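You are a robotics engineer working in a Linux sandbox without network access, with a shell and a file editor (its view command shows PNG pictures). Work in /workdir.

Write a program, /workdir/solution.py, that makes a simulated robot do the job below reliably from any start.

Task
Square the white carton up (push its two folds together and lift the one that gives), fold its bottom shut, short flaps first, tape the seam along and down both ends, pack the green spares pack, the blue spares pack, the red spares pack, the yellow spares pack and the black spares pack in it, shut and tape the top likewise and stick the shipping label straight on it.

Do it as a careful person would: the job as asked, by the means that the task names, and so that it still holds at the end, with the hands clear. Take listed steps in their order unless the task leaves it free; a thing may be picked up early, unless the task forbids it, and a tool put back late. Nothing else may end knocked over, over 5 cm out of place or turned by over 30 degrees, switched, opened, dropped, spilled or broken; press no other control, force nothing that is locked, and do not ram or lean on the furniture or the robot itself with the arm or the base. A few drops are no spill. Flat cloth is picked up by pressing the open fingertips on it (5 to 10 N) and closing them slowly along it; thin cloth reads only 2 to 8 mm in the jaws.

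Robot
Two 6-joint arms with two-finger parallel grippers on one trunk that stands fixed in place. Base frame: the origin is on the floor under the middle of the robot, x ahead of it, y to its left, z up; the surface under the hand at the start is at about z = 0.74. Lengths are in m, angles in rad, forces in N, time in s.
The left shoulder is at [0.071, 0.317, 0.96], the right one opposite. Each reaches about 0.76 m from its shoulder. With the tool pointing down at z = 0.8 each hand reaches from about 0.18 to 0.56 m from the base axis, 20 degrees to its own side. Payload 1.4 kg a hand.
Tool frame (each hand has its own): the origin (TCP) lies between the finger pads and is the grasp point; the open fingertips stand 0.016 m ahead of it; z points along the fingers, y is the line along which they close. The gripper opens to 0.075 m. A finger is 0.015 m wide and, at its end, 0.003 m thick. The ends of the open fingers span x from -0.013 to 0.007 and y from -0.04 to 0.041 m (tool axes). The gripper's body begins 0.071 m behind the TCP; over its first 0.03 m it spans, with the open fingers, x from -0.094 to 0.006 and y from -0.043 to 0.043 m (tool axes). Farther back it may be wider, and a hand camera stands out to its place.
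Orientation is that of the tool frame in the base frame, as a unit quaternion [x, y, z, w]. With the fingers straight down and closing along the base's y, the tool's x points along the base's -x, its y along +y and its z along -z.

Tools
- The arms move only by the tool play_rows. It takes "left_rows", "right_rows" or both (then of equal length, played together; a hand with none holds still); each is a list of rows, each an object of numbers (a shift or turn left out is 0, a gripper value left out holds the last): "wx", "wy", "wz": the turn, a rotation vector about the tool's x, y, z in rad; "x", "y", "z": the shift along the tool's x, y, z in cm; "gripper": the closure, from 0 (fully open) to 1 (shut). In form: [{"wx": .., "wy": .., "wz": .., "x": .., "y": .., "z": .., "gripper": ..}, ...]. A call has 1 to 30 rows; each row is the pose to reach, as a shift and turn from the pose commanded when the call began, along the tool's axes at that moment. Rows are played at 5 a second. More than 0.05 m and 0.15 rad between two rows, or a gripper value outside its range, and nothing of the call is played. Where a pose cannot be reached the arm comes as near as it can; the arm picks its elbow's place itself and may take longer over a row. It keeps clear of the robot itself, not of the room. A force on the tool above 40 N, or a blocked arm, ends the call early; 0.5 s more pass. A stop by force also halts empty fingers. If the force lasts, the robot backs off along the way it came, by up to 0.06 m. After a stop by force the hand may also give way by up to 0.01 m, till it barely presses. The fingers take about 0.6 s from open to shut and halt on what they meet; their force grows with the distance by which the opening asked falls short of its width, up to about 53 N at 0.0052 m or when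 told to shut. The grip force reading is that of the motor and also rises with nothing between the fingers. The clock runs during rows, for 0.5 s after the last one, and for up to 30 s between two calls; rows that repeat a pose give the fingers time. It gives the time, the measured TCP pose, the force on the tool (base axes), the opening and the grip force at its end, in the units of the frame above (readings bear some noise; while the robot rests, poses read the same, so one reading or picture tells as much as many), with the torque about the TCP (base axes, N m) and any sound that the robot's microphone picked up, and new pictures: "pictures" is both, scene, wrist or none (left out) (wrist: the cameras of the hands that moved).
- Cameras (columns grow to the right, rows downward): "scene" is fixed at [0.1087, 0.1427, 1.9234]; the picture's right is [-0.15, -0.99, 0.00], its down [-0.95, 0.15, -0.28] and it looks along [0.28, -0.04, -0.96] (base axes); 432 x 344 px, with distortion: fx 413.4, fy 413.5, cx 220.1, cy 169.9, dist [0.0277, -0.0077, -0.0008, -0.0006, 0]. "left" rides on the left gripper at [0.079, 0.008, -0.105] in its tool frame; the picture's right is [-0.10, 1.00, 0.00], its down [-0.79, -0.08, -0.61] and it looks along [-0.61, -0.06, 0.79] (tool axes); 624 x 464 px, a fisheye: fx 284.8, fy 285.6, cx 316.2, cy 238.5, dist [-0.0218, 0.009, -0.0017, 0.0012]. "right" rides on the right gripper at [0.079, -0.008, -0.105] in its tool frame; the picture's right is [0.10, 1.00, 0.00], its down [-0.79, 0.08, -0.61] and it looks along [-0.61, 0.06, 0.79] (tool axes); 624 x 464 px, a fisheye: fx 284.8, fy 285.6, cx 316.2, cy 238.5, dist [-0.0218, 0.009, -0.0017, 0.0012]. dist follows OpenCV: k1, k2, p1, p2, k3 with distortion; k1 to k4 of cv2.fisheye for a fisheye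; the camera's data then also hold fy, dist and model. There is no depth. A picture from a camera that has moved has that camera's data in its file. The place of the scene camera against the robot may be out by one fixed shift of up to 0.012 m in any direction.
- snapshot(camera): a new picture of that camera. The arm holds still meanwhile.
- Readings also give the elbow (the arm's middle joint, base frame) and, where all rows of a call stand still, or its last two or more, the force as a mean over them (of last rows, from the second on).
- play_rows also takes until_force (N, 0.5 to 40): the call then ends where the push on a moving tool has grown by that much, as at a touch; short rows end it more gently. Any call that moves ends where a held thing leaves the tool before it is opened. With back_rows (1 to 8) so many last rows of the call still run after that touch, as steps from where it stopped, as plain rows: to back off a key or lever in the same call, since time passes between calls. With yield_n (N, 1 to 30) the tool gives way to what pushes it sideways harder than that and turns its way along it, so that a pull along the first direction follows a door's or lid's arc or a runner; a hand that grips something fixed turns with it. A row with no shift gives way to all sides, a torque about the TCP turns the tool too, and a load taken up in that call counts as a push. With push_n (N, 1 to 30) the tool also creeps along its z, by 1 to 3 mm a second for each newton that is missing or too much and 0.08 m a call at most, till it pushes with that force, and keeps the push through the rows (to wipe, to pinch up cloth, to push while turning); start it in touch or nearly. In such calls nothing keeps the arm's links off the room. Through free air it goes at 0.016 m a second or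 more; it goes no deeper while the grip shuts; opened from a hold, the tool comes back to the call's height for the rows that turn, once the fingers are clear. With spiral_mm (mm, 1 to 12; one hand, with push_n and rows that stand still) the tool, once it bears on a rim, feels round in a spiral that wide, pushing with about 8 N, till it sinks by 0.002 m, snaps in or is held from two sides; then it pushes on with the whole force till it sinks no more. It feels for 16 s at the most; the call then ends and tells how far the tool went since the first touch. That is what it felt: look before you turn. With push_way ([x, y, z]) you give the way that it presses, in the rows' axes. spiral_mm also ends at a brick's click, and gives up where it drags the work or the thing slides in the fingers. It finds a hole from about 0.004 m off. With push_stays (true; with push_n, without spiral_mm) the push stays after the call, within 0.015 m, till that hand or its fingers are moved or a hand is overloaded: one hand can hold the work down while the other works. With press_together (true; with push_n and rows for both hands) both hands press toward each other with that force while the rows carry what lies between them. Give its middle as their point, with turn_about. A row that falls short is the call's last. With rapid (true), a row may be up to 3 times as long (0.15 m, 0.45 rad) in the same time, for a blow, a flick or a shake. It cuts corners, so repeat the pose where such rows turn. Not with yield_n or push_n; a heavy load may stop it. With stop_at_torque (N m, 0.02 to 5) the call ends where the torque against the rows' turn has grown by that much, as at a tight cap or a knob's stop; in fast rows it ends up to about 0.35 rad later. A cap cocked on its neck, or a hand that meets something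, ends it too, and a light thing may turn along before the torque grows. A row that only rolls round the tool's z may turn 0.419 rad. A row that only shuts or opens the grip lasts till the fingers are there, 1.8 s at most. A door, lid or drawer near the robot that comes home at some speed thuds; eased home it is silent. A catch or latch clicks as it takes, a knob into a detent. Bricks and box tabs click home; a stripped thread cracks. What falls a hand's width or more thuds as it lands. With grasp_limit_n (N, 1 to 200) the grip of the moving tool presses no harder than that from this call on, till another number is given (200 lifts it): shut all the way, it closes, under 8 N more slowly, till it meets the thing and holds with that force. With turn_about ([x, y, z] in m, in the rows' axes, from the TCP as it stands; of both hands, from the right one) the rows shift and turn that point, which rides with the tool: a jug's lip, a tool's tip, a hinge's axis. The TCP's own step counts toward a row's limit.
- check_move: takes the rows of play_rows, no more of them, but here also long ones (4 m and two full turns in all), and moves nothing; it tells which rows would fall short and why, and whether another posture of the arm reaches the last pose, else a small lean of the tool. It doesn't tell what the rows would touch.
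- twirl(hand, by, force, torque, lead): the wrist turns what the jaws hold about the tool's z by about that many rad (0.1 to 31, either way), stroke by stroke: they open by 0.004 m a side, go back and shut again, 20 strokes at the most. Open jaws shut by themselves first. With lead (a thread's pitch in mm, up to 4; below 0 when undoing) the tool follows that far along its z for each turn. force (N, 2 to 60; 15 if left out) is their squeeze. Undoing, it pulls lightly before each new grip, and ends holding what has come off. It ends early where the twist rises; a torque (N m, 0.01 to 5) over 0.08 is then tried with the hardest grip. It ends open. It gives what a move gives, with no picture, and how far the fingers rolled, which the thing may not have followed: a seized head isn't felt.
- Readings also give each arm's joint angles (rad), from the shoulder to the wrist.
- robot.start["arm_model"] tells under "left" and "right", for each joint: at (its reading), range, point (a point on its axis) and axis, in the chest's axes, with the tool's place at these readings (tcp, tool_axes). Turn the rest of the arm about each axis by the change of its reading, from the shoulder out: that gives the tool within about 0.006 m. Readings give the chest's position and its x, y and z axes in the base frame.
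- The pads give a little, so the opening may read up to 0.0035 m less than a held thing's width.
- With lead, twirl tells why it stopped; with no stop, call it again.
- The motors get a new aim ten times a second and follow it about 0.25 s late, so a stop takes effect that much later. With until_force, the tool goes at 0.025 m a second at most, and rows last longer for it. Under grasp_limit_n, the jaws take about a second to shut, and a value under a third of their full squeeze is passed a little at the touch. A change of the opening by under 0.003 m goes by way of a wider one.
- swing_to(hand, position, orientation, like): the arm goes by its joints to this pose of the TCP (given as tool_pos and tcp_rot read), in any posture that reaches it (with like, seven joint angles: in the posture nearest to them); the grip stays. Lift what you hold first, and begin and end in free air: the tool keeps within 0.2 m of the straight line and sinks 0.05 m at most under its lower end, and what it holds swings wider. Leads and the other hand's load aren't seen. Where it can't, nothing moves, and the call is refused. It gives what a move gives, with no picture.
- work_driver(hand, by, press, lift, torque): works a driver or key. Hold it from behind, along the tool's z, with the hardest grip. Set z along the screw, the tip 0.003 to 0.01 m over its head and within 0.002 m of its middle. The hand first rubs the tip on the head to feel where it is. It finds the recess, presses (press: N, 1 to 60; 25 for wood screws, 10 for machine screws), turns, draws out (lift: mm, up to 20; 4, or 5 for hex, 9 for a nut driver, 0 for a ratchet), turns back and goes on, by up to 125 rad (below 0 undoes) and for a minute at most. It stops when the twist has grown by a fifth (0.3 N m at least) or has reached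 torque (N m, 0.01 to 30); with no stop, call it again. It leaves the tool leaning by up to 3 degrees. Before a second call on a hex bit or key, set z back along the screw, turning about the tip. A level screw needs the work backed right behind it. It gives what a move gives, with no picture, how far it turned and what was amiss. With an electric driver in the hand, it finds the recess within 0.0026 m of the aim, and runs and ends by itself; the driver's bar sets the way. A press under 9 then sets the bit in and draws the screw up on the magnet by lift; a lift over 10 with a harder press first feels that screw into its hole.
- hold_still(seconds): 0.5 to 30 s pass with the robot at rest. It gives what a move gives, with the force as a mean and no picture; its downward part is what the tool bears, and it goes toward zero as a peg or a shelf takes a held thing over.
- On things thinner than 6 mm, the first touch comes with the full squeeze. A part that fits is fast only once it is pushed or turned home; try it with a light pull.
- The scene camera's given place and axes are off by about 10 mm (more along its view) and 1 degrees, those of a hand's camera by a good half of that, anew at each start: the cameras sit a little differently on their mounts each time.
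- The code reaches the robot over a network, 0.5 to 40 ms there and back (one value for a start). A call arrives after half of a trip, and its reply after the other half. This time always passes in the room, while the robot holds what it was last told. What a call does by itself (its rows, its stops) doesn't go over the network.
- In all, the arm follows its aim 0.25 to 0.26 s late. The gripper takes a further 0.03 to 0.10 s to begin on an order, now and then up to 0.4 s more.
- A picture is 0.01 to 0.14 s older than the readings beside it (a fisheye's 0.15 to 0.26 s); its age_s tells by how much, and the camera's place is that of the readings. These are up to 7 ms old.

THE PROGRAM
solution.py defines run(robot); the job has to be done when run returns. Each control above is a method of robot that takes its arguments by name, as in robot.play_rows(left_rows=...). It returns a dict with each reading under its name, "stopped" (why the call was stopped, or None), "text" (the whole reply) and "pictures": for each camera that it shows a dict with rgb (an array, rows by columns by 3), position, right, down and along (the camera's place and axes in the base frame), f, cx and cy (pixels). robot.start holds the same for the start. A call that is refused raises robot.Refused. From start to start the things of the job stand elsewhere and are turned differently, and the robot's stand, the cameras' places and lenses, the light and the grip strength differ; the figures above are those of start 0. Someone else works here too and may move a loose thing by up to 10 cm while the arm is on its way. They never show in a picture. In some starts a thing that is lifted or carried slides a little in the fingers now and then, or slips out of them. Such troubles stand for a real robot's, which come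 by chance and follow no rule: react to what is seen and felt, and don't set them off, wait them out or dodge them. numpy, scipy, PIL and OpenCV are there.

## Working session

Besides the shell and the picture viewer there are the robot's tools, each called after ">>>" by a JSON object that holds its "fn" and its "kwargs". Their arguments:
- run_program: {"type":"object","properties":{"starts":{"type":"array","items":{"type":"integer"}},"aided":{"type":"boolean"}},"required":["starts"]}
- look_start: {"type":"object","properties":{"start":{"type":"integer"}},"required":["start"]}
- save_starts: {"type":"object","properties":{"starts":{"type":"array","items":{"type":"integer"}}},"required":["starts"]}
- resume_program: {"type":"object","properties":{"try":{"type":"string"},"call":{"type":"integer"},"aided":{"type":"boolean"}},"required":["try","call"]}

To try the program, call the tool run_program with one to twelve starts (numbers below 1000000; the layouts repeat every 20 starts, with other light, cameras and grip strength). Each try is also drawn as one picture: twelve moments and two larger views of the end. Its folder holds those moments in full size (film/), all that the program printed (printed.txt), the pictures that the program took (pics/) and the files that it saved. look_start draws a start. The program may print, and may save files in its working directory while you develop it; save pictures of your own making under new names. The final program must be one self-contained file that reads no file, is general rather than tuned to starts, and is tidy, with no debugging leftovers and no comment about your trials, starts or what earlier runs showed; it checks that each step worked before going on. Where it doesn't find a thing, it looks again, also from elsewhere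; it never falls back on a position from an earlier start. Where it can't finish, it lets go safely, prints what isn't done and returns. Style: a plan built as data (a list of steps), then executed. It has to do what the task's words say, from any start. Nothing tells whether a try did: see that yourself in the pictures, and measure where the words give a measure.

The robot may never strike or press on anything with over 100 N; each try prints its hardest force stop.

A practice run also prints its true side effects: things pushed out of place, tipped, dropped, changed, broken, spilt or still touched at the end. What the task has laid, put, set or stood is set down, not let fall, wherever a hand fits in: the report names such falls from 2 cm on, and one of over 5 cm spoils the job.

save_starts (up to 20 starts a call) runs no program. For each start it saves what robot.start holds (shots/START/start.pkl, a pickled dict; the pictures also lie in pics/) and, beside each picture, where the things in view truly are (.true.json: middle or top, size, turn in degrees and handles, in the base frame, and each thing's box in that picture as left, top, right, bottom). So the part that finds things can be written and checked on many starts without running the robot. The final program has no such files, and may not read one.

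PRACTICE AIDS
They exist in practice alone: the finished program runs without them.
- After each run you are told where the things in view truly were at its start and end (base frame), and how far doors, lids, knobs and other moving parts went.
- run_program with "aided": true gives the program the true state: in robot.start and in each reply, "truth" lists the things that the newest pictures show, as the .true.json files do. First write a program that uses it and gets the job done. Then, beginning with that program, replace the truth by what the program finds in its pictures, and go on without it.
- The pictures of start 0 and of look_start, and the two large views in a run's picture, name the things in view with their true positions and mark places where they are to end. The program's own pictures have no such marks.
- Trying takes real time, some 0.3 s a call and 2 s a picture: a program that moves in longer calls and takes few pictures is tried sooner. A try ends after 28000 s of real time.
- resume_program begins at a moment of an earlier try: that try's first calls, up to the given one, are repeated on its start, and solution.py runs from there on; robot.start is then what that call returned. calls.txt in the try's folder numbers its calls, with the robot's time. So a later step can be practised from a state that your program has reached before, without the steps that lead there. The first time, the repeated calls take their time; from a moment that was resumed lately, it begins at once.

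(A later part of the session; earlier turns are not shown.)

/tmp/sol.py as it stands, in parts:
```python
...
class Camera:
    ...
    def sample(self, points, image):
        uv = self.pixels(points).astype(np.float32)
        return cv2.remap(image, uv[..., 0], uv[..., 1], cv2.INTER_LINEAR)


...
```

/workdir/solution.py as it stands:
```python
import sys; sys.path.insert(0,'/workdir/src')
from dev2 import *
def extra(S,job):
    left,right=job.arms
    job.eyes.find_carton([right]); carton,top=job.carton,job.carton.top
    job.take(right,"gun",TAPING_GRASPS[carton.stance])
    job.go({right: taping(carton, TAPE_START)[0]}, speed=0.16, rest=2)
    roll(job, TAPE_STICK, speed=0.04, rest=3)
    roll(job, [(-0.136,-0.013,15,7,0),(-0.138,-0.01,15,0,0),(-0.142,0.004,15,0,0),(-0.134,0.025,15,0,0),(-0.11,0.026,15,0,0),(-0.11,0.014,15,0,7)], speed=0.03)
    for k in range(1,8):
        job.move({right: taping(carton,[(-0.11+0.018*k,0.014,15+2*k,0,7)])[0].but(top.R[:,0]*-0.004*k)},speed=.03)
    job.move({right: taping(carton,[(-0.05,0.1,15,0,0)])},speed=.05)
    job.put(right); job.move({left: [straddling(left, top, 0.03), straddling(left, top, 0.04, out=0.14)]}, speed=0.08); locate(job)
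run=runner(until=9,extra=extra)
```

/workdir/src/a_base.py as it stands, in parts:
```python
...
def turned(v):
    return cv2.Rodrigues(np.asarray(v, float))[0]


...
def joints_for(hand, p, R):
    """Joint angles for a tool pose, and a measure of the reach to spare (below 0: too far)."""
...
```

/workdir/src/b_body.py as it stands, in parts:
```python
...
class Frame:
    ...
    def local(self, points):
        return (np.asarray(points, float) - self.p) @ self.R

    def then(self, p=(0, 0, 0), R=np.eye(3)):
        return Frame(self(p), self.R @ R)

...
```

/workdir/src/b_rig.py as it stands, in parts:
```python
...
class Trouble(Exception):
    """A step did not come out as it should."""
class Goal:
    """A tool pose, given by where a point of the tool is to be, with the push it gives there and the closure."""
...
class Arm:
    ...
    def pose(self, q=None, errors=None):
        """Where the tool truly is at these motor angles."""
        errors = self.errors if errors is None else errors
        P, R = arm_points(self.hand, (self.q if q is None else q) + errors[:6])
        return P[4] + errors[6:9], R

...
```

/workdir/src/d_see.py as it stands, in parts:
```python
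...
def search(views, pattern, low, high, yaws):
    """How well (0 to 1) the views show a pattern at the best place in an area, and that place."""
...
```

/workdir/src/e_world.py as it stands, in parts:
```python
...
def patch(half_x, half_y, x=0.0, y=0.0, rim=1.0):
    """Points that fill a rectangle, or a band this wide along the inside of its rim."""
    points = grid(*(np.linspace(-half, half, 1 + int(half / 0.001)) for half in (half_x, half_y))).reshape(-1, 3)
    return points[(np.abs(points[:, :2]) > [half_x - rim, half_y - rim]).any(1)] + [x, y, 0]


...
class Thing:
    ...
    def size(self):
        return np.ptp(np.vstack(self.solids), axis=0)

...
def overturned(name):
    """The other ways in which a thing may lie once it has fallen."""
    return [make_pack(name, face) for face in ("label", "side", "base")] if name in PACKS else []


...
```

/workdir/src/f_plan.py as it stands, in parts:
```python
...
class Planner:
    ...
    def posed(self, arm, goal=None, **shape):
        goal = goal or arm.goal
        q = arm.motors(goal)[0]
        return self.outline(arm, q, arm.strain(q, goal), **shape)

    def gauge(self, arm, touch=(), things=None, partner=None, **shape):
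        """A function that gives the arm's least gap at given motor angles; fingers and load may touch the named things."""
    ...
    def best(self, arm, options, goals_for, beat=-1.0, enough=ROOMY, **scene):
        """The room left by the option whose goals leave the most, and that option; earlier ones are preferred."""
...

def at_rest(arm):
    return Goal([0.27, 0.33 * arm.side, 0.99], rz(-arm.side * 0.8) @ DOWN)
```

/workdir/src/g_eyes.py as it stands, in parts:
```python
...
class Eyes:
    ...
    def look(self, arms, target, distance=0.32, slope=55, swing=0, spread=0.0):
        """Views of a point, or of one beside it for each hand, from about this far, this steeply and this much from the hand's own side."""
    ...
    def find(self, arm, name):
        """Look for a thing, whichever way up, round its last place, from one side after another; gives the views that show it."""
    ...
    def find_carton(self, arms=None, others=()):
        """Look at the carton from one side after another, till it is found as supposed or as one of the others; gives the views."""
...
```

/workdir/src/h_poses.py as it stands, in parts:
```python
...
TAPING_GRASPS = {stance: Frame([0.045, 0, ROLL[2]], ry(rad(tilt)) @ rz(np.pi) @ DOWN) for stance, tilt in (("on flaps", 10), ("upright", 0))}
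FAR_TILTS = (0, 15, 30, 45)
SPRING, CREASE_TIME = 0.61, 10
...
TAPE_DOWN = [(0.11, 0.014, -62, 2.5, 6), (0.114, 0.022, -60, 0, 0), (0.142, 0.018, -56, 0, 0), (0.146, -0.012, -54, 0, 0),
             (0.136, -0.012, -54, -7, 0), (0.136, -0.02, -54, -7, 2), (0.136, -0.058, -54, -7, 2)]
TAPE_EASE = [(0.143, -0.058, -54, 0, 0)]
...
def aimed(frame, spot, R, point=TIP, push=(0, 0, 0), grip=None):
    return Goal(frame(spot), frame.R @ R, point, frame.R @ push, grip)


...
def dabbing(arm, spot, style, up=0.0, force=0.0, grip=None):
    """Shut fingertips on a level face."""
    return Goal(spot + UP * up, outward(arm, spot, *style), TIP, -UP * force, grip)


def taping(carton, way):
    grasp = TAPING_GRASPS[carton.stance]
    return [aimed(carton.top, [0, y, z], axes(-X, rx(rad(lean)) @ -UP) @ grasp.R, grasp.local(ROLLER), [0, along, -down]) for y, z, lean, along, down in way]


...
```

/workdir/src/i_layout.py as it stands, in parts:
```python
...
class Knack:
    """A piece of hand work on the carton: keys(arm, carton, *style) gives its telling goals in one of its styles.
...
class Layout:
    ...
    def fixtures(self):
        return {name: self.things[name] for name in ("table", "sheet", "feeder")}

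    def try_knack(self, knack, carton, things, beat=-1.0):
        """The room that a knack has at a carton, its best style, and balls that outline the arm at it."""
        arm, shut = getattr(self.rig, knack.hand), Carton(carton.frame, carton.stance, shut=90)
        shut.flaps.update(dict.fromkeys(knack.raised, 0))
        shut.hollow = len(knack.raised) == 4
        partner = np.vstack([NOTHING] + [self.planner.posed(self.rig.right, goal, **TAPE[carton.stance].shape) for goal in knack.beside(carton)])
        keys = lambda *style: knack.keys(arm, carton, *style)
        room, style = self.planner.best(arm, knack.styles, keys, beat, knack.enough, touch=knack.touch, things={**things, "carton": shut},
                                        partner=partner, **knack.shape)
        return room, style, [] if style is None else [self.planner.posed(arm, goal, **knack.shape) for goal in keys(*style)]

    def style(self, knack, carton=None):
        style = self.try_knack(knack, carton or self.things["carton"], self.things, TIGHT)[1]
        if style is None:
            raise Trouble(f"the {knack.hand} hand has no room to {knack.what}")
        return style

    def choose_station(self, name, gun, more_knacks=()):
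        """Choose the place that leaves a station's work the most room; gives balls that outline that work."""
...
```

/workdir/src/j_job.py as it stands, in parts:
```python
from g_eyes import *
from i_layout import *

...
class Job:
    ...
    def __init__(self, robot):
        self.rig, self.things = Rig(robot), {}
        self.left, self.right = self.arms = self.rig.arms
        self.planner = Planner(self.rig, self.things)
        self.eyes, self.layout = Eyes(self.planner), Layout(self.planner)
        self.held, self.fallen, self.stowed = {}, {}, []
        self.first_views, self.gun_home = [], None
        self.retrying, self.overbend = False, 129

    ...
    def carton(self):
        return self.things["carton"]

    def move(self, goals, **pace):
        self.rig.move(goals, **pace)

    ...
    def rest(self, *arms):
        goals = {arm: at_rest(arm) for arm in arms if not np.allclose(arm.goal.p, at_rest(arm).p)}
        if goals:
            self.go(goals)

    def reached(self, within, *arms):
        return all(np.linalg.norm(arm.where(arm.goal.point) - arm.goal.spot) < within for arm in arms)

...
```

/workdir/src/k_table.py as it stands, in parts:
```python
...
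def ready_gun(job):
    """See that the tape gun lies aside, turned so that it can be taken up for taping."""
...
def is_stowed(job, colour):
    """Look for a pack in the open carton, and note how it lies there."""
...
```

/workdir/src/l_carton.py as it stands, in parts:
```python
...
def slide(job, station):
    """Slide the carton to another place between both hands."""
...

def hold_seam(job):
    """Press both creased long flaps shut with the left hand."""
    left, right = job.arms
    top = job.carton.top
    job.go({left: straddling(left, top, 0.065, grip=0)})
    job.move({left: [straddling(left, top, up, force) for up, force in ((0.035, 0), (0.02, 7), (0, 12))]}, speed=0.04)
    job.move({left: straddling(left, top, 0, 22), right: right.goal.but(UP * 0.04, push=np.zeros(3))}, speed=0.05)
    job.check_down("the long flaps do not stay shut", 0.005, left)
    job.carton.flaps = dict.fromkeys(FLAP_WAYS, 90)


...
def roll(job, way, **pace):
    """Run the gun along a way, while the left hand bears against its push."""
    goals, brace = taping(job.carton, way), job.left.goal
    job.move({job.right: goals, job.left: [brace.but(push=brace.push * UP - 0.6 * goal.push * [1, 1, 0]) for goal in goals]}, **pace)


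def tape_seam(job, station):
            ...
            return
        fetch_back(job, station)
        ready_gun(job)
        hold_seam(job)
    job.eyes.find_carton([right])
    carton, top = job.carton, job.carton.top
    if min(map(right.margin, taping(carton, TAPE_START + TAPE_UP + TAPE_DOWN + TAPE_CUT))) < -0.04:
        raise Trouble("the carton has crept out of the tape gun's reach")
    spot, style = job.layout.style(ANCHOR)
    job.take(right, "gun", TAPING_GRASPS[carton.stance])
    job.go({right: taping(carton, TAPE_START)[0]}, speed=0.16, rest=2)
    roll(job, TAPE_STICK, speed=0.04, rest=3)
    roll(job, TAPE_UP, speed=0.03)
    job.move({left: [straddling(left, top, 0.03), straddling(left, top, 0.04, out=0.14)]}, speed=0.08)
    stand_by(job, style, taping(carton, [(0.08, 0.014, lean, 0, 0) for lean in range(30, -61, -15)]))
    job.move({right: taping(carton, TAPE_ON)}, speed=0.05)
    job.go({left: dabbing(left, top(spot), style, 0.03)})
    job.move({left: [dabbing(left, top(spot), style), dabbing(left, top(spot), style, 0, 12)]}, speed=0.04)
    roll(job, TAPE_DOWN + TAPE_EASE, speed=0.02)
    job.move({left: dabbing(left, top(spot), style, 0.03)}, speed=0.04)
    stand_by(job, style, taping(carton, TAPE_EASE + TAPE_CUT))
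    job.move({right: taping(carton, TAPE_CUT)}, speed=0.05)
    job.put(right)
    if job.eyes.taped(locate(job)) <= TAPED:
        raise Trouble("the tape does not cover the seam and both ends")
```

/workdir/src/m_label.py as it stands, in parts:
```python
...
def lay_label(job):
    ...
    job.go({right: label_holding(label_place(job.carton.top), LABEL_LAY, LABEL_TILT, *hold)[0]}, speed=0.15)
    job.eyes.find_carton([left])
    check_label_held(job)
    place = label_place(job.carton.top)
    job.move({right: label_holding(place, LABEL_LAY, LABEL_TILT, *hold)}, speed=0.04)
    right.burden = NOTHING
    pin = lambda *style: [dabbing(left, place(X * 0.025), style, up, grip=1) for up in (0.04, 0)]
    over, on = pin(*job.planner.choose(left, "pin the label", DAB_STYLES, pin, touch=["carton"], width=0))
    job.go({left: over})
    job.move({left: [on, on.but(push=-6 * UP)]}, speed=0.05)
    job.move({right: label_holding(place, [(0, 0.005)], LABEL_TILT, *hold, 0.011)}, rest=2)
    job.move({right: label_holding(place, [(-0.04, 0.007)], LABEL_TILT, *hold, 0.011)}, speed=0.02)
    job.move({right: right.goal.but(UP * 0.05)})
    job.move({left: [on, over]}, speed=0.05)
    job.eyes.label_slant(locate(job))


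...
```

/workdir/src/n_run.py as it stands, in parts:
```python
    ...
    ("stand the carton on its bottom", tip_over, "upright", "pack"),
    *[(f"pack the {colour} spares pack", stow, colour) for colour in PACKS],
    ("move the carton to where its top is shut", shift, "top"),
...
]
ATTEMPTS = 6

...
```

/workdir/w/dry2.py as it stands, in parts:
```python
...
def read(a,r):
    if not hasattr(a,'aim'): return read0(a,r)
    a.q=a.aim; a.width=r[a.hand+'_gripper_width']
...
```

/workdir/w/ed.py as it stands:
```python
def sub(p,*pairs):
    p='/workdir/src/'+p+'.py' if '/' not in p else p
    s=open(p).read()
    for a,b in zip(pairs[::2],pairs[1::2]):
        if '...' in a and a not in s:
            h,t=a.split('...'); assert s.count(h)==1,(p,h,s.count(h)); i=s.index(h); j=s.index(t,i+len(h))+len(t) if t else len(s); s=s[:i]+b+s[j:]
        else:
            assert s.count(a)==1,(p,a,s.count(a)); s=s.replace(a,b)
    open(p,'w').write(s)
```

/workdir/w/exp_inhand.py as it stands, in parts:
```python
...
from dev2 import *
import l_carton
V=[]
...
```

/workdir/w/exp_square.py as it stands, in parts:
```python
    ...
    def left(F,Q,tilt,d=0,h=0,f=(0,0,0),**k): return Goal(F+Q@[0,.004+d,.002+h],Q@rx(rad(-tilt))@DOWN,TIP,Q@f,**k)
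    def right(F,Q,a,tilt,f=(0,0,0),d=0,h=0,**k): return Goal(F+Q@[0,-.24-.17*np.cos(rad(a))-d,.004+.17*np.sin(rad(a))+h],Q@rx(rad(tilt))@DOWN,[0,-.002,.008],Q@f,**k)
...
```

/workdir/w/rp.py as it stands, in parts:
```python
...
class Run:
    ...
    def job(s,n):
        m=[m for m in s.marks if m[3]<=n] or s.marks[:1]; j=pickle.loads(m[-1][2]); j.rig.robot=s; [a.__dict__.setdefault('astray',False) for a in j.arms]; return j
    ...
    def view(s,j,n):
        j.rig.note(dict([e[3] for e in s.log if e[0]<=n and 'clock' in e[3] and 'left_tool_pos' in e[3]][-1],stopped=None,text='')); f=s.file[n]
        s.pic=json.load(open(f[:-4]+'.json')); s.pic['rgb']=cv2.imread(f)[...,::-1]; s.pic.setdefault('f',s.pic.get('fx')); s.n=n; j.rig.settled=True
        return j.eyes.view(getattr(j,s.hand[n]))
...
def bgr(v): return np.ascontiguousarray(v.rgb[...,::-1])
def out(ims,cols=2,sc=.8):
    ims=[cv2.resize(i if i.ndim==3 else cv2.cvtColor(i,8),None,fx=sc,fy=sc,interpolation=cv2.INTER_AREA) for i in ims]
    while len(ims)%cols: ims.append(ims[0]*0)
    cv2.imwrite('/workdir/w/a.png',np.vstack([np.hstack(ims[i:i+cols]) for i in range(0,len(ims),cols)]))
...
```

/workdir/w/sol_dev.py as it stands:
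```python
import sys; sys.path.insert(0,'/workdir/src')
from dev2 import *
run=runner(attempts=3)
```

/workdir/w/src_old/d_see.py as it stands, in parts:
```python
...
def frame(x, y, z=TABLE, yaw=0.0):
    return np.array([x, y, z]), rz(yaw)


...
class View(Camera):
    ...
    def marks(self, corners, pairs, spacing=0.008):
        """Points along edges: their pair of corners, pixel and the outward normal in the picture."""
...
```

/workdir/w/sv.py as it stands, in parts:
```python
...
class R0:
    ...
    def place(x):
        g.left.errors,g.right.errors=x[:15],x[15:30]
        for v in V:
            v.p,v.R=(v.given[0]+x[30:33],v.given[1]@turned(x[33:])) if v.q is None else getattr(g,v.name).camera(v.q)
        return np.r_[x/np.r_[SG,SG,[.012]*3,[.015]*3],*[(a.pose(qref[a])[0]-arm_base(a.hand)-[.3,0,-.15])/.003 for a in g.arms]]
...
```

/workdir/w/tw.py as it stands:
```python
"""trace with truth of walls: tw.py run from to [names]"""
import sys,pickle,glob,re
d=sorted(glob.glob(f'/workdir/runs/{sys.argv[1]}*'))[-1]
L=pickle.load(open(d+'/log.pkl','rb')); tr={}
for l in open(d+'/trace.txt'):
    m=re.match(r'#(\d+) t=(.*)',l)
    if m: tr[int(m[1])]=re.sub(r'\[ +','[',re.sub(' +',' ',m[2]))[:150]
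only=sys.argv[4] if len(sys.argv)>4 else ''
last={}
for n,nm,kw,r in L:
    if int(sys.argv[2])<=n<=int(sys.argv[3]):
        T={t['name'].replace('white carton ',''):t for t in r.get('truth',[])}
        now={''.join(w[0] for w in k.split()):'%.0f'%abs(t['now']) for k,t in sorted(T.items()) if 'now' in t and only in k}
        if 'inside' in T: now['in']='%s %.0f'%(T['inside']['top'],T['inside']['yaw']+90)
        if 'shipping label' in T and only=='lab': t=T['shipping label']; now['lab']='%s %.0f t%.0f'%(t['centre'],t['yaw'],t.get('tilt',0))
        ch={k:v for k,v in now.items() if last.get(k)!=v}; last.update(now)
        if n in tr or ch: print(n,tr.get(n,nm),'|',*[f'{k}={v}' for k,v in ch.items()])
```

```bash
cd /workdir; cat > w/e2.py <<'E'
from ed import sub
sub('h_poses','''TAPE_UP = [(-0.136, -0.011...(0.03, 0.014, 32, 0, 6.5)]''',
'''TAPE_UP = [(-0.136, -0.013, 15, 7, 0), (-0.138, -0.01, 15, 0, 0), (-0.142, 0.004, 15, 0, 0), (-0.134, 0.025, 15, 0, 0), (-0.108, 0.026, 15, 0, 0),
           (-0.108, 0.014, 15, 0, 7), (-0.06, 0.014, 15, 0, 7), (0, 0.014, 25, 0, 6.5), (0.03, 0.014, 32, 0, 6.5)]''',
'''(0.136, -0.012, -54, -7, 0), (0.136, -0.02, -54, -7, 2), (0.136, -0.058, -54, -7, 2)]''',
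'''(0.136, -0.012, -54, -8, 0), (0.136, -0.02, -54, -8, 2), (0.136, -0.058, -54, -8, 2)]''',
'''def taping(carton, way):
    grasp = TAPING_GRASPS[carton.stance]
    return [aimed(carton.top, [0, y, z], axes''','''def taping(carton, way, aside=0.0):
    """The gun along a way, aimed off the seam by as much as the arm and the carton give sideways there."""
    grasp = TAPING_GRASPS[carton.stance]
    across = lambda y: aside + TAPING_AIMS[carton.stance] + np.interp(y, [-0.136, 0.03, 0.085, 0.136], [0.004, 0, -0.005, 0.005])
    return [aimed(carton.top, [across(y), y, z], axes''',
'''grasp.local(ROLLER), [0, along, -down]) for''','''grasp.local(ROLLER), [0, along, -down])
            for''',
'FAR_TILTS =','''TAPING_AIMS = {"on flaps": 0.004, "upright": -0.007}
FAR_TILTS =''',
'''def taping(carton''','''def anchoring(arm, carton, along, *style):
    """The left fingertips over the near flap, and pressing on it, with the arm reaching across the right one."""
    return [dabbing(arm, carton.top([-0.062, along, SKIN]), style, *key) for key in ((0.03, 0), (0, 0), (0, 13))]


def taping(carton''')
sub('i_layout','''ANCHOR = Knack(...TAPE_DOWN[::2]))''','''ANCHOR = Knack("left", "hold the carton down", lambda *where: anchoring(*where)[::-2],
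               product((0.02, 0.045), (28, 30, 26, 32, 24, 34, 22), (20, 10, 30, 0, -10), (-55, -25)),
               beside=lambda carton: taping(carton, TAPE_ON[-1:] + TAPE_DOWN[::2] + TAPE_DOWN[3:4]), enough=0.013)''',
'''self.planner.posed(self.rig.right, goal, **TAPE[carton.stance].shape) for''','''self.planner.posed(self.rig.right, goal, **TAPE[carton.stance].shape) for''')
sub('l_carton','''    goals, brace = taping(job.carton, way), job.left.goal''','''    goals, brace = taping(job.carton, way, job.tape_aside), job.left.goal''',
'''    spot, style = job.layout.style(ANCHOR)
''','''    along, *style = job.layout.style(ANCHOR)
    over, *anchor = anchoring(left, carton, along, *style)
''','''    roll(job, TAPE_UP, speed=0.03)
''','''    roll(job, TAPE_UP, speed=0.03)
    if not job.reached(0.03, right):
        roll(job, TAPE_UP[3:4], speed=0.08)
        raise Trouble("the tape gun does not roll along the seam")
''','taping(carton, TAPE_ON)}','taping(carton, TAPE_ON, job.tape_aside)}',
'''    job.go({left: dabbing(left, top(spot), style, 0.03)})...speed=0.04)''','''    job.go({left: over})
    job.move({left: anchor}, speed=0.04)''','job.move({left: dabbing(left, top(spot), style, 0.03)}, speed=0.04)','job.move({left: over}, speed=0.04)',
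'''<= TAPED:
''','''<= TAPED:
        job.tape_aside = -job.tape_aside or 0.008
''','''        hold_seam(job)
    job.eyes.find_carton([right])''','''        hold_seam(job)
    else:
        job.tape_aside = 0
    job.eyes.find_carton([right])''')
sub('j_job','self.retrying, self.overbend = False, 129','self.retrying, self.overbend, self.tape_aside = False, 129, 0',
'''        goals = {arm: at_rest(arm) for arm in arms if not np.allclose(arm.goal.p, at_rest(arm).p)}
        if goals:
''','''        """Take arms to their own sides, a single one farther out if the other is in the way."""
        goals = {arm: at_rest(arm) for arm in arms if not np.allclose(arm.goal.p, at_rest(arm).p)}
        if len(goals) == 1:
            arm, = goals
            goals[arm] = at_rest(arm, *self.planner.best(arm, zip((0, 0.1, 0.2)), lambda out: [at_rest(arm, out)], enough=0.02)[1])
        if goals:
''')
sub('f_plan','''def at_rest(arm):
    return Goal([0.27, 0.33 * arm.side, 0.99]''','''def at_rest(arm, out=0.0):
    return Goal([0.27, (0.33 + out) * arm.side, 0.99]''')
sub('n_run','ATTEMPTS = 6','ATTEMPTS = 8')
E
cd w; python e2.py; cat > st.py <<'E'
from rp import *
def one(r):
    R=Run(r); j=R.job(9999); j2=pickle.loads(R.marks[2][2]); j.things=j2.things; j=j2; o=r+str(np.degrees(j.right.errors[:6]).round())
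    for name in ('bottom','top'):
        t=time.time(); j.layout.choose_station(name,{'gun':j.things['gun']}); C=j.layout.stations[name]; t=time.time()-t
        m=[min(map(j.right.margin,taping(C,w))) for w in (TAPE_START,TAPE_UP,TAPE_ON,TAPE_DOWN,TAPE_CUT)]
        o+=f'\n  {name} {C.frame.p[:2]} {np.degrees(C.frame.yaw):.0f} {t:.0f}s m{np.round(m,2)} '
        for k in STATIONS[name][1]:
            room=j.layout.try_knack(k,C,j.layout.fixtures())[0]
            if room<.015: o+=f'{k.what.split()[0]}-{k.what.split()[-1]}:{room*1e3:.0f} '
    return o
if __name__=='__main__':
    from multiprocessing import Pool
    for o in Pool(2).imap(one,[os.path.basename(d) for a in sys.argv[1:] for d in sorted(glob.glob(f'/workdir/runs/{a}*'))]): print(o)
E
export OMP_NUM_THREADS=1; time python st.py 092
```

```text
092_start48[-0.  1.  0.  2. -2.  1.]
  bottom [ 0.47 -0.08] 4 1s m[0.31 0.46 0.58 0.54 0.49] pinch-flap:4 fold-flap:12 hold-down:12 
  top [ 0.49 -0.1 ] 0 1s m[0.22 0.36 0.39 0.34 0.4 ] pinch-flap:8 pinch-flap:10 hold-down:14 clamp-carton:4 
092_start49[-0.  0. -0. -0.  1.  0.]
  bottom [ 0.47 -0.02] 10 3s m[0.37 0.55 0.68 0.25 0.47] pinch-flap:15 clamp-carton:4 
  top [ 0.45 -0.08] 0 1s m[0.2  0.27 0.38 0.3  0.39] run-gun:7 pinch-flap:5 pinch-flap:10 hold-flaps:9 clamp-carton:15 clamp-carton:8 
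092_start50[1. 0. 1. 0. 2. 1.]
  bottom [ 0.47 -0.04] 10 1s m[0.31 0.5  0.63 0.51 0.57] pinch-flap:14 pinch-flap:8 fold-flap:9 hold-down:13 
  top [ 0.49 -0.1 ] 0 1s m[0.23 0.38 0.46 0.38 0.47] pinch-flap:4 fold-flap:15 hold-down:13 clamp-carton:12 
092_start51[ 0.  1.  2. -0. -1. -1.]
  bottom [ 0.47 -0.08] 4 1s m[0.33 0.49 0.61 0.56 0.52] pinch-flap:6 hold-down:12 
  top [ 0.49 -0.1 ] 0 1s m[0.24 0.39 0.42 0.35 0.43] pinch-flap:11 clamp-carton:7 
092_start52[ 0.  1.  2. -7. -1.  2.]
  bottom [ 0.47 -0.1 ] 0 2s m[0.4  0.51 0.62 0.4  0.53] pinch-flap:6 hold-down:2 
  top [ 0.49 -0.1 ] 0 1s m[0.34 0.48 0.46 0.19 0.48] run-gun:10 pinch-flap:1 pinch-flap:5 hold-down:13 clamp-carton:0 
092_start53[0. 0. 1. 0. 3. 2.]
  bottom [ 0.45 -0.06] 4 1s m[0.36 0.44 0.62 0.46 0.54] pinch-flap:10 hold-down:14 
  top [ 0.45 -0.08] 0 1s m[0.2  0.26 0.41 0.35 0.42] pinch-flap:4 pinch-flap:10 hold-flaps:13 clamp-carton:4 
092_start54[-0.  0. -0.  4. -1.  1.]
  bottom [ 0.47 -0.02] 10 1s m[0.3  0.47 0.59 0.28 0.5 ] pinch-flap:12 hold-down:14 
  top [ 0.49 -0.1 ] 0 1s m[0.22 0.35 0.4  0.37 0.42] hold-down:15 clamp-carton:11 
092_start55[ 0.  2.  0. -2. -0.  1.]
  bottom [ 0.45 -0.02] 10 1s m[0.33 0.51 0.64 0.32 0.54] pinch-flap:13 pinch-flap:12 hold-down:14 
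  top [ 0.49 -0.1 ] 0 1s m[0.25 0.4  0.45 0.3  0.46] pinch-flap:13 pinch-flap:13 hold-down:14 clamp-carton:10 
092_start56[-0.  0.  0. -1. -2.  2.]
  bottom [ 0.45 -0.02] 10 1s m[0.36 0.53 0.59 0.25 0.48] pinch-flap:14 pinch-flap:9 
  top [ 0.49 -0.1 ] 0 1s m[0.28 0.41 0.4  0.26 0.42] pinch-flap:9 hold-down:14 clamp-carton:5 
092_start59[-0.  1.  1.  3. -0. -1.]
  bottom [ 0.47 -0.02] 10 2s m[0.29 0.46 0.59 0.33 0.54] pinch-flap:9 pinch-flap:10 clamp-carton:10 
  top [ 0.49 -0.08] 0 1s m[0.19 0.34 0.39 0.23 0.41] run-gun:12 pinch-flap:3 pinch-flap:10 hold-flaps:9 clamp-carton:9 
real	0m14.559s
user	0m26.077s
sys	0m0.113s
```

```bash
cd /workdir/w; python tw.py 092_start49 256 275 | cut -c1-210; cat > k49.py <<'E'
from rp import *
R=Run('092_start49'); j=R.job(256); P=j.planner; arm=j.right
print(j.carton.frame.p,j.things['feeder'].frame.p,np.degrees(j.things['feeder'].frame.yaw))
for n,nm,kw,r in R.log:
    if n==256: p0,R0=arm.told
    if n==257:
        gap=P.gauge(arm,partner=())
        for i,w in enumerate(kw['right_rows']):
            p,Q=p0+R0@[w['x'],w['y'],w['z']]/100,R0@turned([w['wx'],w['wy'],w['wz']]); q=joints_for('right',p,Q)[0]; print(i+1,p.round(3),round(gap(q),4))
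        arm.read(r); print(arm.reading[0],gap(arm.q),r['stopped'])
E
python k49.py
```

```text
256 snapshot | lbf=90 ltf=0 lw=89 rbf=90 rtf=0 rw=89 in=[0.476, -0.019, 0.921] 6
257 503 clamp:87 L e[0 0 0] F[0 -2 -3] w59.8 m0.45 R e[0 0 0] F[1 1 -1] w59.8 m0.39 stopped in row 11 (right hand): the force on the tool passed its limit | fbf=90
259 505 let_go:110 R e[0 1 2] F[0 -1 5] w67.7 m0.39  |
260 507 let_go:111 R e[3 0 -1] F[2 1 -3] w67.7 m0.32  | bbf=90
262 512 rest:32 L e[0 -1 1] F[0 0 -1] w59.8 m0.17 R e[1 2 -1] F[-1 -1 -2] w67.7 m0.16  |
264 518 locate:102 L e[-2 -1 -2] F[0 0 2] w59.8 m0.30 R e[-2 2 -3] F[-2 0 2] w67.7 m0.21  |
268 522 clamp:87 L e[0 0 -3] F[-1 0 3] w59.8 m0.36 R e[0 0 0] F[-1 0 2] w59.8 m0.39  |
272 524 clamp:89 L e[-1 -1 0] F[0 11 2] w59.8 m0.33 R e[-3 1 -1] F[1 -10 2] w59.8 m0.45  | in=[0.478, -0.02, 0.921] 6
273 529 tip_over:119 L e[0 -3 0] F[-5 6 0] w59.8 m0.15 R e[1 0 -4] F[-4 -8 0] w59.8 m0.16  | in=[0.49, 0.078, 0.84] -2
274 530 unclamp:94 L e[1 -1 0] F[-4 -2 2] w59.8 m0.08 R e[1 0 1] F[-3 1 1] w59.8 m0.29  | in=[0.489, 0.08, 0.829] -2
275 533 locate:102 L e[1 -1 0] F[0 0 1] w59.8 m0.30 R e[-1 0 -1] F[2 0 0] w59.8 m0.36  | ftf=0
[ 0.475 -0.023  0.74 ] [ 0.466 -0.347  0.74 ] 20.49037430498695
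1 [ 0.415 -0.245  0.96 ] 0.0268
2 [ 0.42  -0.244  0.955] 0.0289
3 [ 0.432 -0.24   0.945] 0.0328
4 [ 0.442 -0.236  0.936] 0.0375
5 [ 0.451 -0.231  0.928] 0.0408
6 [ 0.458 -0.225  0.919] 0.0313
7 [ 0.465 -0.219  0.911] 0.0237
8 [ 0.47  -0.213  0.904] 0.0177
9 [ 0.473 -0.206  0.896] 0.0134
10 [ 0.476 -0.199  0.889] 0.0106
11 [ 0.477 -0.191  0.882] 0.0093
[ 0.472 -0.203  0.891] 0.002519898979452248 stopped in row 11 (right hand): the force on the tool passed its limit at 40 N (the readings are from after the stop); the commanded pose is now the measured one
```

```bash
cd /workdir; cat > w/e3.py <<'E'
from ed import sub
sub('f_plan','wanted = slack + 4 * (room - 0.005)','wanted = slack + 10 * (room - 0.007)',
'''                    return [Goal(*arm.pose(nodes[k])) for k in path[1:-1]] + [goal]''',
'''                    last = nodes[path[-2]] - ends[1]
                    length = np.linalg.norm(last * LEVER)
                    easing = [ends[1] + last * rest / length for rest in EASING if rest < length and slack[1, 0] < 0.018]
                    return [Goal(*arm.pose(q)) for q in [nodes[k] for k in path[1:-1]] + easing] + [goal]''',
'round whatever is in the way."""','round whatever is in the way and gently into a tight place."""',
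'FINGERS, PALM_END','EASING = 0.05, 0.035, 0.022, 0.012, 0.005\nFINGERS, PALM_END')
sub('i_layout','carton.frame.then(Y * 0.012)','carton.frame.then(Y * 0.012, rz(-0.04))')
sub('l_carton','''def tape_seam(''','''def in_gun_reach(job):
    return min(map(job.right.margin, taping(job.carton, TAPE_START + TAPE_UP + TAPE_DOWN + TAPE_CUT))) > -0.04


def tape_seam(''','''        ready_gun(job)
''','''        if not in_gun_reach(job):
            slide(job, station)
        ready_gun(job)
''','''    if min(map(right.margin, taping(carton, TAPE_START + TAPE_UP + TAPE_DOWN + TAPE_CUT))) < -0.04:''','''    if not in_gun_reach(job):''')
E
cd w; python e3.py; cat > ins.py <<'E'
"""find_inside on recorded in-carton pictures"""
from rp import *
def one(d):
    R=Run(os.path.basename(d)); o=''
    for m in R.marks:
        if not m[1].startswith('pack the'): continue
        colour=m[1].split()[2]; n=m[3]; j=R.job(n); v=R.view(j,n); C=j.carton.frame; levels={FLOOR}|{round(p.frame(p.size)[2],3) for p in j.stowed[:-1]}
        o+=f'\n{d[-2:]} {n} {colour[:3]}:'; t=time.time()
        for k,c in enumerate(PACKS):
            if k<len(j.stowed)-1: continue
            found=[]
            for (f,pack),level in product(enumerate(overturned(c)),levels):
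                pattern=[*pack.pattern[:2],("not "+c,pack.size[2],patch(*pack.size[:2]/2+0.012,rim=0.006))]
                found.append((*search([v],[(l,h+level,p) for l,h,p in pattern],C.p[:2]-[.07,.11],C.p[:2]+[.07,.11],rad(range(0,180,10))),f,level))
            s,fr,f,l=max(found,key=lambda e:e[0]); o+=f' {c[:3]} {s:.2f}'
            if c==colour: o+=f' f{f} l{l} {((C.local(fr.p)-j.stowed[-1].frame.p)[:2]*1e3).round()} |'
    return o
if __name__=='__main__':
    from multiprocessing import Pool
    print(*Pool(2).imap(one,sorted(glob.glob('/workdir/runs/092*'))))
E
export OMP_NUM_THREADS=1; time python ins.py
```

```text
48 325 gre: gre 0.62 f0 l0.009 [-3.  2.] | blu 0.43 red 0.43 yel 0.44 bla 0.77
48 343 blu: blu 0.81 f0 l0.009 [0. 1.] | red 0.38 yel 0.38 bla 0.86
48 363 red: red 0.80 f0 l0.009 [2. 3.] | yel 0.40 bla 0.84
48 401 yel: yel 0.84 f0 l0.009 [-1.  2.] | bla 0.91
48 429 bla: bla 0.87 f2 l0.039 [-40.  -2.] | 
49 309 gre: gre 0.66 f0 l0.009 [-1. -3.] | blu 0.41 red 0.41 yel 0.41 bla 0.81
49 327 blu: blu 0.87 f0 l0.009 [ 2. -1.] | red 0.39 yel 0.40 bla 0.74
49 358 red: red 0.79 f0 l0.009 [  7. -10.] | yel 0.40 bla 0.82
49 377 yel: yel 0.84 f0 l0.009 [ 1. -5.] | bla 0.80
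49 397 bla: bla 0.84 f2 l0.041 [-35.   9.] |   
52 370 gre: gre 0.56 f0 l0.009 [-6. -1.] | blu 0.41 red 0.42 yel 0.42 bla 0.86
52 388 blu: blu 0.80 f0 l0.009 [0. 1.] | red 0.37 yel 0.38 bla 0.88
52 408 red: red 0.77 f0 l0.009 [-1.  6.] | yel 0.38 bla 0.86
52 428 yel: yel 0.70 f0 l0.009 [-1. -1.] | bla 0.88
52 448 bla: bla 0.87 f1 l0.035 [89. 14.] |  
54 338 gre: gre 0.67 f0 l0.009 [-0. -1.] | blu 0.36 red 0.36 yel 0.36 bla 0.78
54 357 blu: blu 0.84 f0 l0.009 [ 3. -2.] | red 0.39 yel 0.40 bla 0.84
54 375 red: red 0.81 f0 l0.009 [ 2. -0.] | yel 0.40 bla 0.85
54 405 yel: yel 0.83 f0 l0.009 [-1. -1.] | bla 0.84
54 434 bla: bla 0.90 f1 l0.049 [-40.   5.] |  
56 343 gre: gre 0.62 f0 l0.009 [-1. -0.] | blu 0.38 red 0.40 yel 0.40 bla 0.79
56 361 blu: blu 0.85 f0 l0.009 [-2.  1.] | red 0.39 yel 0.40 bla 0.85
56 390 red: red 0.73 f0 l0.009 [-0. -3.] | yel 0.40 bla 0.85
56 410 yel: yel 0.76 f0 l0.009 [-1.  2.] | bla 0.87
56 445 bla: bla 0.84 f2 l0.049 [-37.   8.] | 
real	0m3.176s
user	0m4.863s
sys	0m0.148s
```

```bash
cd /workdir/w; cat > ins2.py <<'E'
from rp import *
ims=[]
for r,n in (('092_start48',429),('092_start52',448),('092_start54',405),('092_start52',370)):
    R=Run(r); j=R.job(n); v=R.view(j,n); ims+=[bgr(v)[40:330,130:500],v.maps['black' if n!=370 else 'green'][40:330,130:500]]
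out(ims,4,.75)
E
python ins2.py
```

```text
(no output)
```

View /workdir/w/a.png

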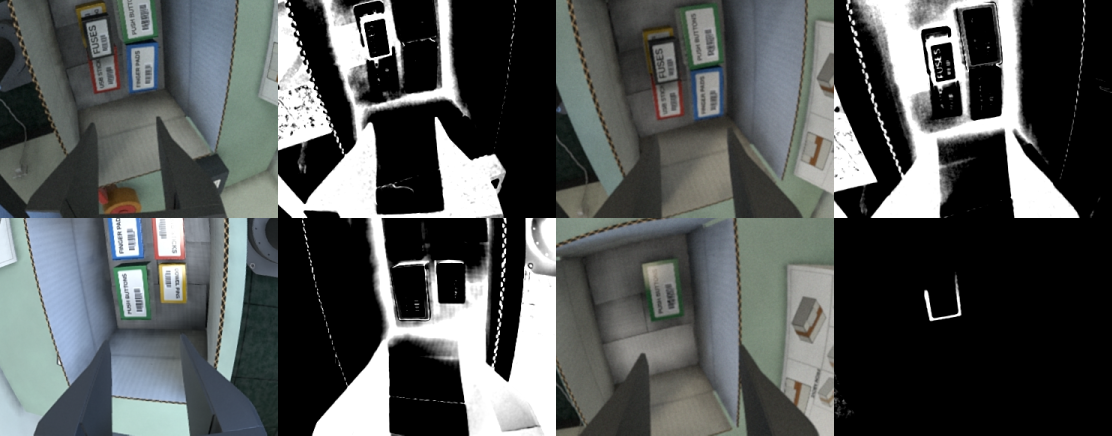

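```bash
cd /workdir/w; cat > ins3.py <<'E'
from rp import *
for r,n in (('092_start48',429),('092_start49',397),('092_start52',448),('092_start54',434),('092_start56',445)):
    R=Run(r); j=R.job(n); v=R.view(j,n); C=j.carton.frame
    hue,depth,value=cv2.split(cv2.cvtColor(np.exp(v.log-CARD_TINT),cv2.COLOR_RGB2HSV))
    p=j.stowed[-1]; rim=C(p.frame(patch(.034,.022,rim=.012)+UP*.024)); fl=C(np.r_[patch(.012,.11,-.07),patch(.006,.11,.077)]+UP*FLOOR)
    s=lambda P,im:v.sample(P[None],im)[v.sample(P[None],v.clear)>0]
    g=j.stowed[0]; gr=C(g.frame(patch(.047,.028,rim=.008)+UP*.04)); m=np.abs(s(gr,hue)-135)<30
    print(r,np.percentile(s(rim,value),[5,15,25,35]).round(2),np.percentile(s(fl,value),[1,5,15,50]).round(2),'green',np.percentile(s(gr,depth)[m],[25,50,75]).round(2),np.percentile(s(gr,value)[m],[25,50,75]).round(2))
E
python ins3.py
```

```text
092_start48 [0.17 0.24 0.28 0.32] [0.24 0.26 0.31 0.41] green [0.18 0.28 0.4 ] [0.47 0.54 0.57]
092_start49 [0.15 0.27 0.31 0.34] [0.21 0.25 0.32 0.42] green [0.13 0.34 0.44] [0.48 0.54 0.61]
092_start52 [0.13 0.19 0.22 0.24] [0.18 0.2  0.24 0.31] green [0.19 0.29 0.39] [0.37 0.41 0.44]
092_start54 [0.14 0.19 0.25 0.29] [0.2  0.25 0.3  0.41] green [0.15 0.25 0.4 ] [0.43 0.5  0.54]
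092_start56 [0.13 0.23 0.26 0.3 ] [0.22 0.26 0.3  0.39] green [0.16 0.29 0.42] [0.46 0.5  0.54]
```

```bash
cd /workdir; cat > w/e4.py <<'E'
from ed import sub
sub('k_table','''    job.move({arm: above}, speed=0.1)
    job.eyes.view(arm)
''','''    job.move({arm: above}, speed=0.1)
''','''        if not (name in PACKS and job.carton.stance == "upright" and is_stowed(job, name)):
            job.eyes.find(arm, name)
''','''        try:
            job.eyes.find(arm, name)
        except Trouble:
            if not (name in PACKS and job.carton.stance == "upright" and is_stowed(job, name)):
                raise
''')
sub('g_eyes','''        for swing in (None, 0, 60):
            views = [self.view(arm)] if swing is None else self.look([arm], carton.p, 0.38, 80, swing)
''','''        for swing in (0, 60):
            views = self.look([arm], carton.p, 0.38, 80, swing)
''','if match > 0.55:','if match > 0.5:')
E
cd w; python e4.py; sed -i 's/attempts=3/attempts=6/' sol_dev.py; cp sol_dev.py ../solution.py; cat ../solution.py; time python dry2.py 2>&1 | cut -c1-420
```

```text
import sys; sys.path.insert(0,'/workdir/src')
from dev2 import *
run=runner(attempts=6)
0:s(44,4,0) t(42,0,0) b(47,-8,4) p(44,8,0) t(47,-10,0) l(42,0,0) G(34,-27,-70) spare 0.022 DONE sim 883 calls 335 cpu 24
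   fold_long_flap:200 r box -0.013; fold_long_flap:203 l m 0.039; fold_long_flap:204 l m 0.039; fold_long_flap:221 r box 0.002; roll:257  arms 0.005; stow:195 l m 0.016; clamp:89 l m 0.024; slide:138 l m 0.024; lay_label:21 r hit 0.002
1:s(42,0,0) t(42,0,0) b(45,-6,4) p(44,8,0) t(47,-10,0) l(42,0,0) G(26,-39,-100) spare 0.037 DONE sim 817 calls 320 cpu 14
   back_up:17 r hit 0.005; squeeze:28 r hit 0.004; fold_long_flap:200 r box -0.013; fold_long_flap:221 r box 0.002; clamp:89 l m 0.024; slide:138 l m 0.024
2: [2 17s sim 14]s(42,8,0) t(40,4,0) b(47,-4,10) p(44,8,0) t(49,-8,4) l(48,8,0) G(50,-39,60) spare 0.002 DONE sim 868 calls 328 cpu 35
   put:81 r hit 0.005; put:82 r hit 0.005; put:84 r hit 0.005; put:85 r hit 0.005; squeeze:28 l hit -0.004; fold_long_flap:200 r box -0.013; fold_long_flap:203 l m 0.011; fold_long_flap:204 l m 0.011; fold_long_flap:208 l m 0.016; fold_long_flap:221 r box 0.002; stow:195 l m 0.019; clamp:87 r hit 0.001; clamp:89 l m -0.002; clamp:89 r hit 0.002; slide:138 l m 0.022; slide:138 r box 0.0; take:62 r hit 0.005; take:64 r
3:s(44,4,0) t(42,0,0) b(47,-4,10) p(44,8,0) t(49,-10,0) l(48,8,0) G(26,-22,-100) spare 0.055 DONE sim 869 calls 326 cpu 19
   fold_long_flap:200 r box -0.013; fold_long_flap:203 l m 0.011; fold_long_flap:204 l m 0.011; fold_long_flap:208 l m 0.016; fold_long_flap:221 r box 0.002; clamp:89 r hit 0.007; slide:138 r box 0.0
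4:s(42,0,0) t(42,0,0) b(47,-8,4) p(44,8,0) t(47,-10,0) l(42,0,0) G(32,-33,-100) spare 0.038 DONE sim 842 calls 319 cpu 16
   fold_long_flap:200 r box -0.013; fold_long_flap:203 l m 0.039; fold_long_flap:204 l m 0.039; fold_long_flap:221 r box 0.002; tape_seam:295 l m 0.009; roll:257  arms 0.005; clamp:89 l m 0.024; slide:138 l m 0.024
5:s(42,0,0) t(42,0,0) b(47,-8,4) p(44,8,0) t(49,-10,0) l(36,0,0) G(55,-30,-80) spare 0.015 DONE sim 826 calls 318 cpu 23
   fold_long_flap:200 r box -0.013; fold_long_flap:203 l m 0.039; fold_long_flap:204 l m 0.039; fold_long_flap:221 r box 0.002; roll:257  arms 0.005; put:81 r m 0.027; stow:195 l m 0.009; tape_seam:295 l m 0.038; lay_label:23 r hit 0.002
6:s(42,0,0) t(42,0,0) b(45,-2,10) p(44,8,0) t(49,-10,0) l(42,4,0) G(31,-24,-100) spare 0.025 DONE sim 844 calls 327 cpu 21
   squeeze:28 l hit 0.007; fold_long_flap:200 r box -0.013; fold_long_flap:221 r box 0.002; tape_seam:295 l m 0.025; take:64 l hit -0.004; take:65 l hit -0.004; take:69 l hit 0.005; stow:195 l m 0.038; stow:202 l m 0.038; tape_seam:286 r hit 0.008; roll:257 r hit 0.0; lay_label:21 r hit 0.002
7:s(44,4,0) t(42,0,0) b(47,-8,4) p(44,8,0) t(47,-10,0) l(42,0,0) G(35,-30,-80) spare 0.026 DONE sim 891 calls 335 cpu 27
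   fold_long_flap:200 r box -0.013; fold_long_flap:203 l m 0.039; fold_long_flap:204 l m 0.039; fold_long_flap:221 r box 0.002; roll:257  arms 0.005; clamp:89 l m 0.024; slide:138 l m 0.024; lay_label:21 r hit -0.002; lay_label:22 r hit 0.0
8:s(42,8,0) t(42,0,0) b(47,-4,10) p(40,8,0) t(45,-8,0) l(42,0,0) G(43,-39,60) spare -0.002 DONE sim 956 calls 376 cpu 29
   fold_long_flap:200 r box -0.013; fold_long_flap:203 l m 0.011; fold_long_flap:204 l m 0.011; fold_long_flap:208 l m 0.016; fold_long_flap:221 r box 0.002; hold_seam:230 l m 0.029; unclamp:94 r hit 0.004; clamp:87 r m -0.003; clamp:89 r m -0.011; tip_over:119 r m 0.033; take:69 l hit 0.004; put:81 r hit 0.008; clamp:87 r hit -0.005; clamp:89 r hit -0.001; slide:138 r hit 0.003
9:s(44,4,0) t(40,4,0) b(47,-8,4) p(40,8,0) t(45,-8,0) l(42,8,0) G(28,-16,-90) spare 0.027 DONE sim 844 calls 322 cpu 21
   fold_long_flap:200 r box -0.013; fold_long_flap:203 l m 0.039; fold_long_flap:204 l m 0.039; fold_long_flap:221 r box 0.002; roll:257  arms 0.005; stand_by:251 l m 0.025; clamp:89 r hit 0.004; clamp:87 r m -0.003; clamp:89 r m -0.011; tip_over:119 r m 0.033; tape_seam:286 r hit 0.008; roll:257 r hit 0.0; clamp:87 r hit 0.006; slide:138 r m 0.012; slide:138 r box 0.0; unclamp:94 r m 0.012; lay_label:21 r hit 0.008
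10:s(42,0,0) t(42,0,0) b(47,-8,4) p(44,8,0) t(47,-10,0) l(42,0,0) G(25,-30,-80) spare 0.043 DONE sim 994 calls 382 cpu 22
   fold_long_flap:200 r box -0.013; fold_long_flap:203 l m 0.039; fold_long_flap:204 l m 0.039; fold_long_flap:221 r box 0.002; roll:257  arms 0.005; unclamp:94 l hit 0.005; draw_near:102 l m 0.04; tape_seam:295 l m 0.009; clamp:89 l m 0.024; slide:138 l m 0.024; lay_label:21 r hit -0.003
11:s(42,0,0) t(42,0,0) b(47,-8,4) p(44,8,0) t(47,-10,0) l(42,0,0) G(37,-39,-100) spare 0.040 DONE sim 859 calls 334 cpu 17
   fold_long_flap:200 r box -0.013; fold_long_flap:203 l m 0.039; fold_long_flap:204 l m 0.039; fold_long_flap:221 r box 0.002; roll:257  arms 0.005; stand_by:251 l m 0.021; tape_seam:295 l m 0.009; clamp:89 l m 0.024; slide:138 l m 0.024
12:s(42,0,0) t(42,0,0) b(47,-8,4) p(44,8,0) t(47,-10,0) l(42,0,0) G(37,-40,-100) spare 0.040 DONE sim 903 calls 354 cpu 17
   fold_long_flap:200 r box -0.013; fold_long_flap:203 l m 0.039; fold_long_flap:204 l m 0.039; fold_long_flap:221 r box 0.002; roll:257  arms 0.005; clamp:89 l m 0.024; slide:138 l m 0.024
13:s(40,0,0) t(42,0,0) b(45,-6,4) p(44,8,0) t(47,-10,0) l(42,0,0) G(26,-37,-100) spare 0.051 DONE sim 828 calls 325 cpu 14
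   fold_long_flap:200 r box -0.013; fold_long_flap:221 r box 0.002; fold_long_flap:203 l hit 0.002; fold_long_flap:204 l hit 0.002; clamp:89 l m 0.024; slide:138 l m 0.024
14:s(42,0,0) t(42,0,0) b(47,-8,4) p(44,8,0) t(47,-10,0) l(48,4,0) G(38,-39,-90) spare 0.036 DONE sim 928 calls 354 cpu 19
   fold_long_flap:200 r box -0.013; fold_long_flap:203 l m 0.039; fold_long_flap:204 l m 0.039; fold_long_flap:221 r box 0.002; roll:257  arms 0.005; clamp:89 l m 0.024; slide:138 r box 0.0; lay_label:23 r hit 0.003
15:s(44,4,0) t(42,0,0) b(47,-4,10) p(44,8,0) t(47,-10,0) l(45,8,0) G(26,-21,-70) spare 0.026 DONE sim 838 calls 313 cpu 25
   take:69 r hit 0.007; fold_long_flap:200 r box -0.013; fold_long_flap:203 l m 0.011; fold_long_flap:204 l m 0.011; fold_long_flap:208 l m 0.016; fold_long_flap:221 r box 0.002; clamp:89 l m 0.024; slide:138 r box 0.0; put:81 r hit 0.007
16:s(44,4,0) t(42,0,0) b(47,-8,4) p(44,8,0) t(47,-10,0) l(42,0,0) G(32,-25,-70) spare 0.022 DONE sim 968 calls 365 cpu 28
   fold_long_flap:200 r box -0.013; fold_long_flap:203 l m 0.039; fold_long_flap:204 l m 0.039; fold_long_flap:221 r box 0.002; roll:257  arms 0.005; clamp:89 l m 0.024; slide:138 l m 0.024
17:s(42,0,0) t(42,0,0) b(47,-8,4) p(44,8,0) t(47,-10,0) l(42,0,0) G(34,-34,-90) spare 0.037 DONE sim 842 calls 326 cpu 16
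   fold_long_flap:200 r box -0.013; fold_long_flap:203 l m 0.039; fold_long_flap:204 l m 0.039; fold_long_flap:221 r box 0.002; roll:257  arms 0.005; take:64 l hit 0.007; take:65 l hit 0.007; clamp:89 l m 0.024; slide:138 l m 0.024
18:s(42,0,0) t(42,0,0) b(47,-8,4) p(44,8,0) t(47,-10,0) l(42,0,0) G(26,-33,-100) spare 0.065 DONE sim 843 calls 322 cpu 16
   take:64 l hit 0.001; take:65 l hit 0.001; fold_long_flap:200 r box -0.013; fold_long_flap:203 l m 0.039; fold_long_flap:204 l m 0.039; fold_long_flap:221 r box 0.002; roll:257  arms 0.005; take:69 l hit 0.004; clamp:89 l m 0.024; slide:138 l m 0.024
real	3m28.961s
user	6m40.278s
sys	0m2.543s
```

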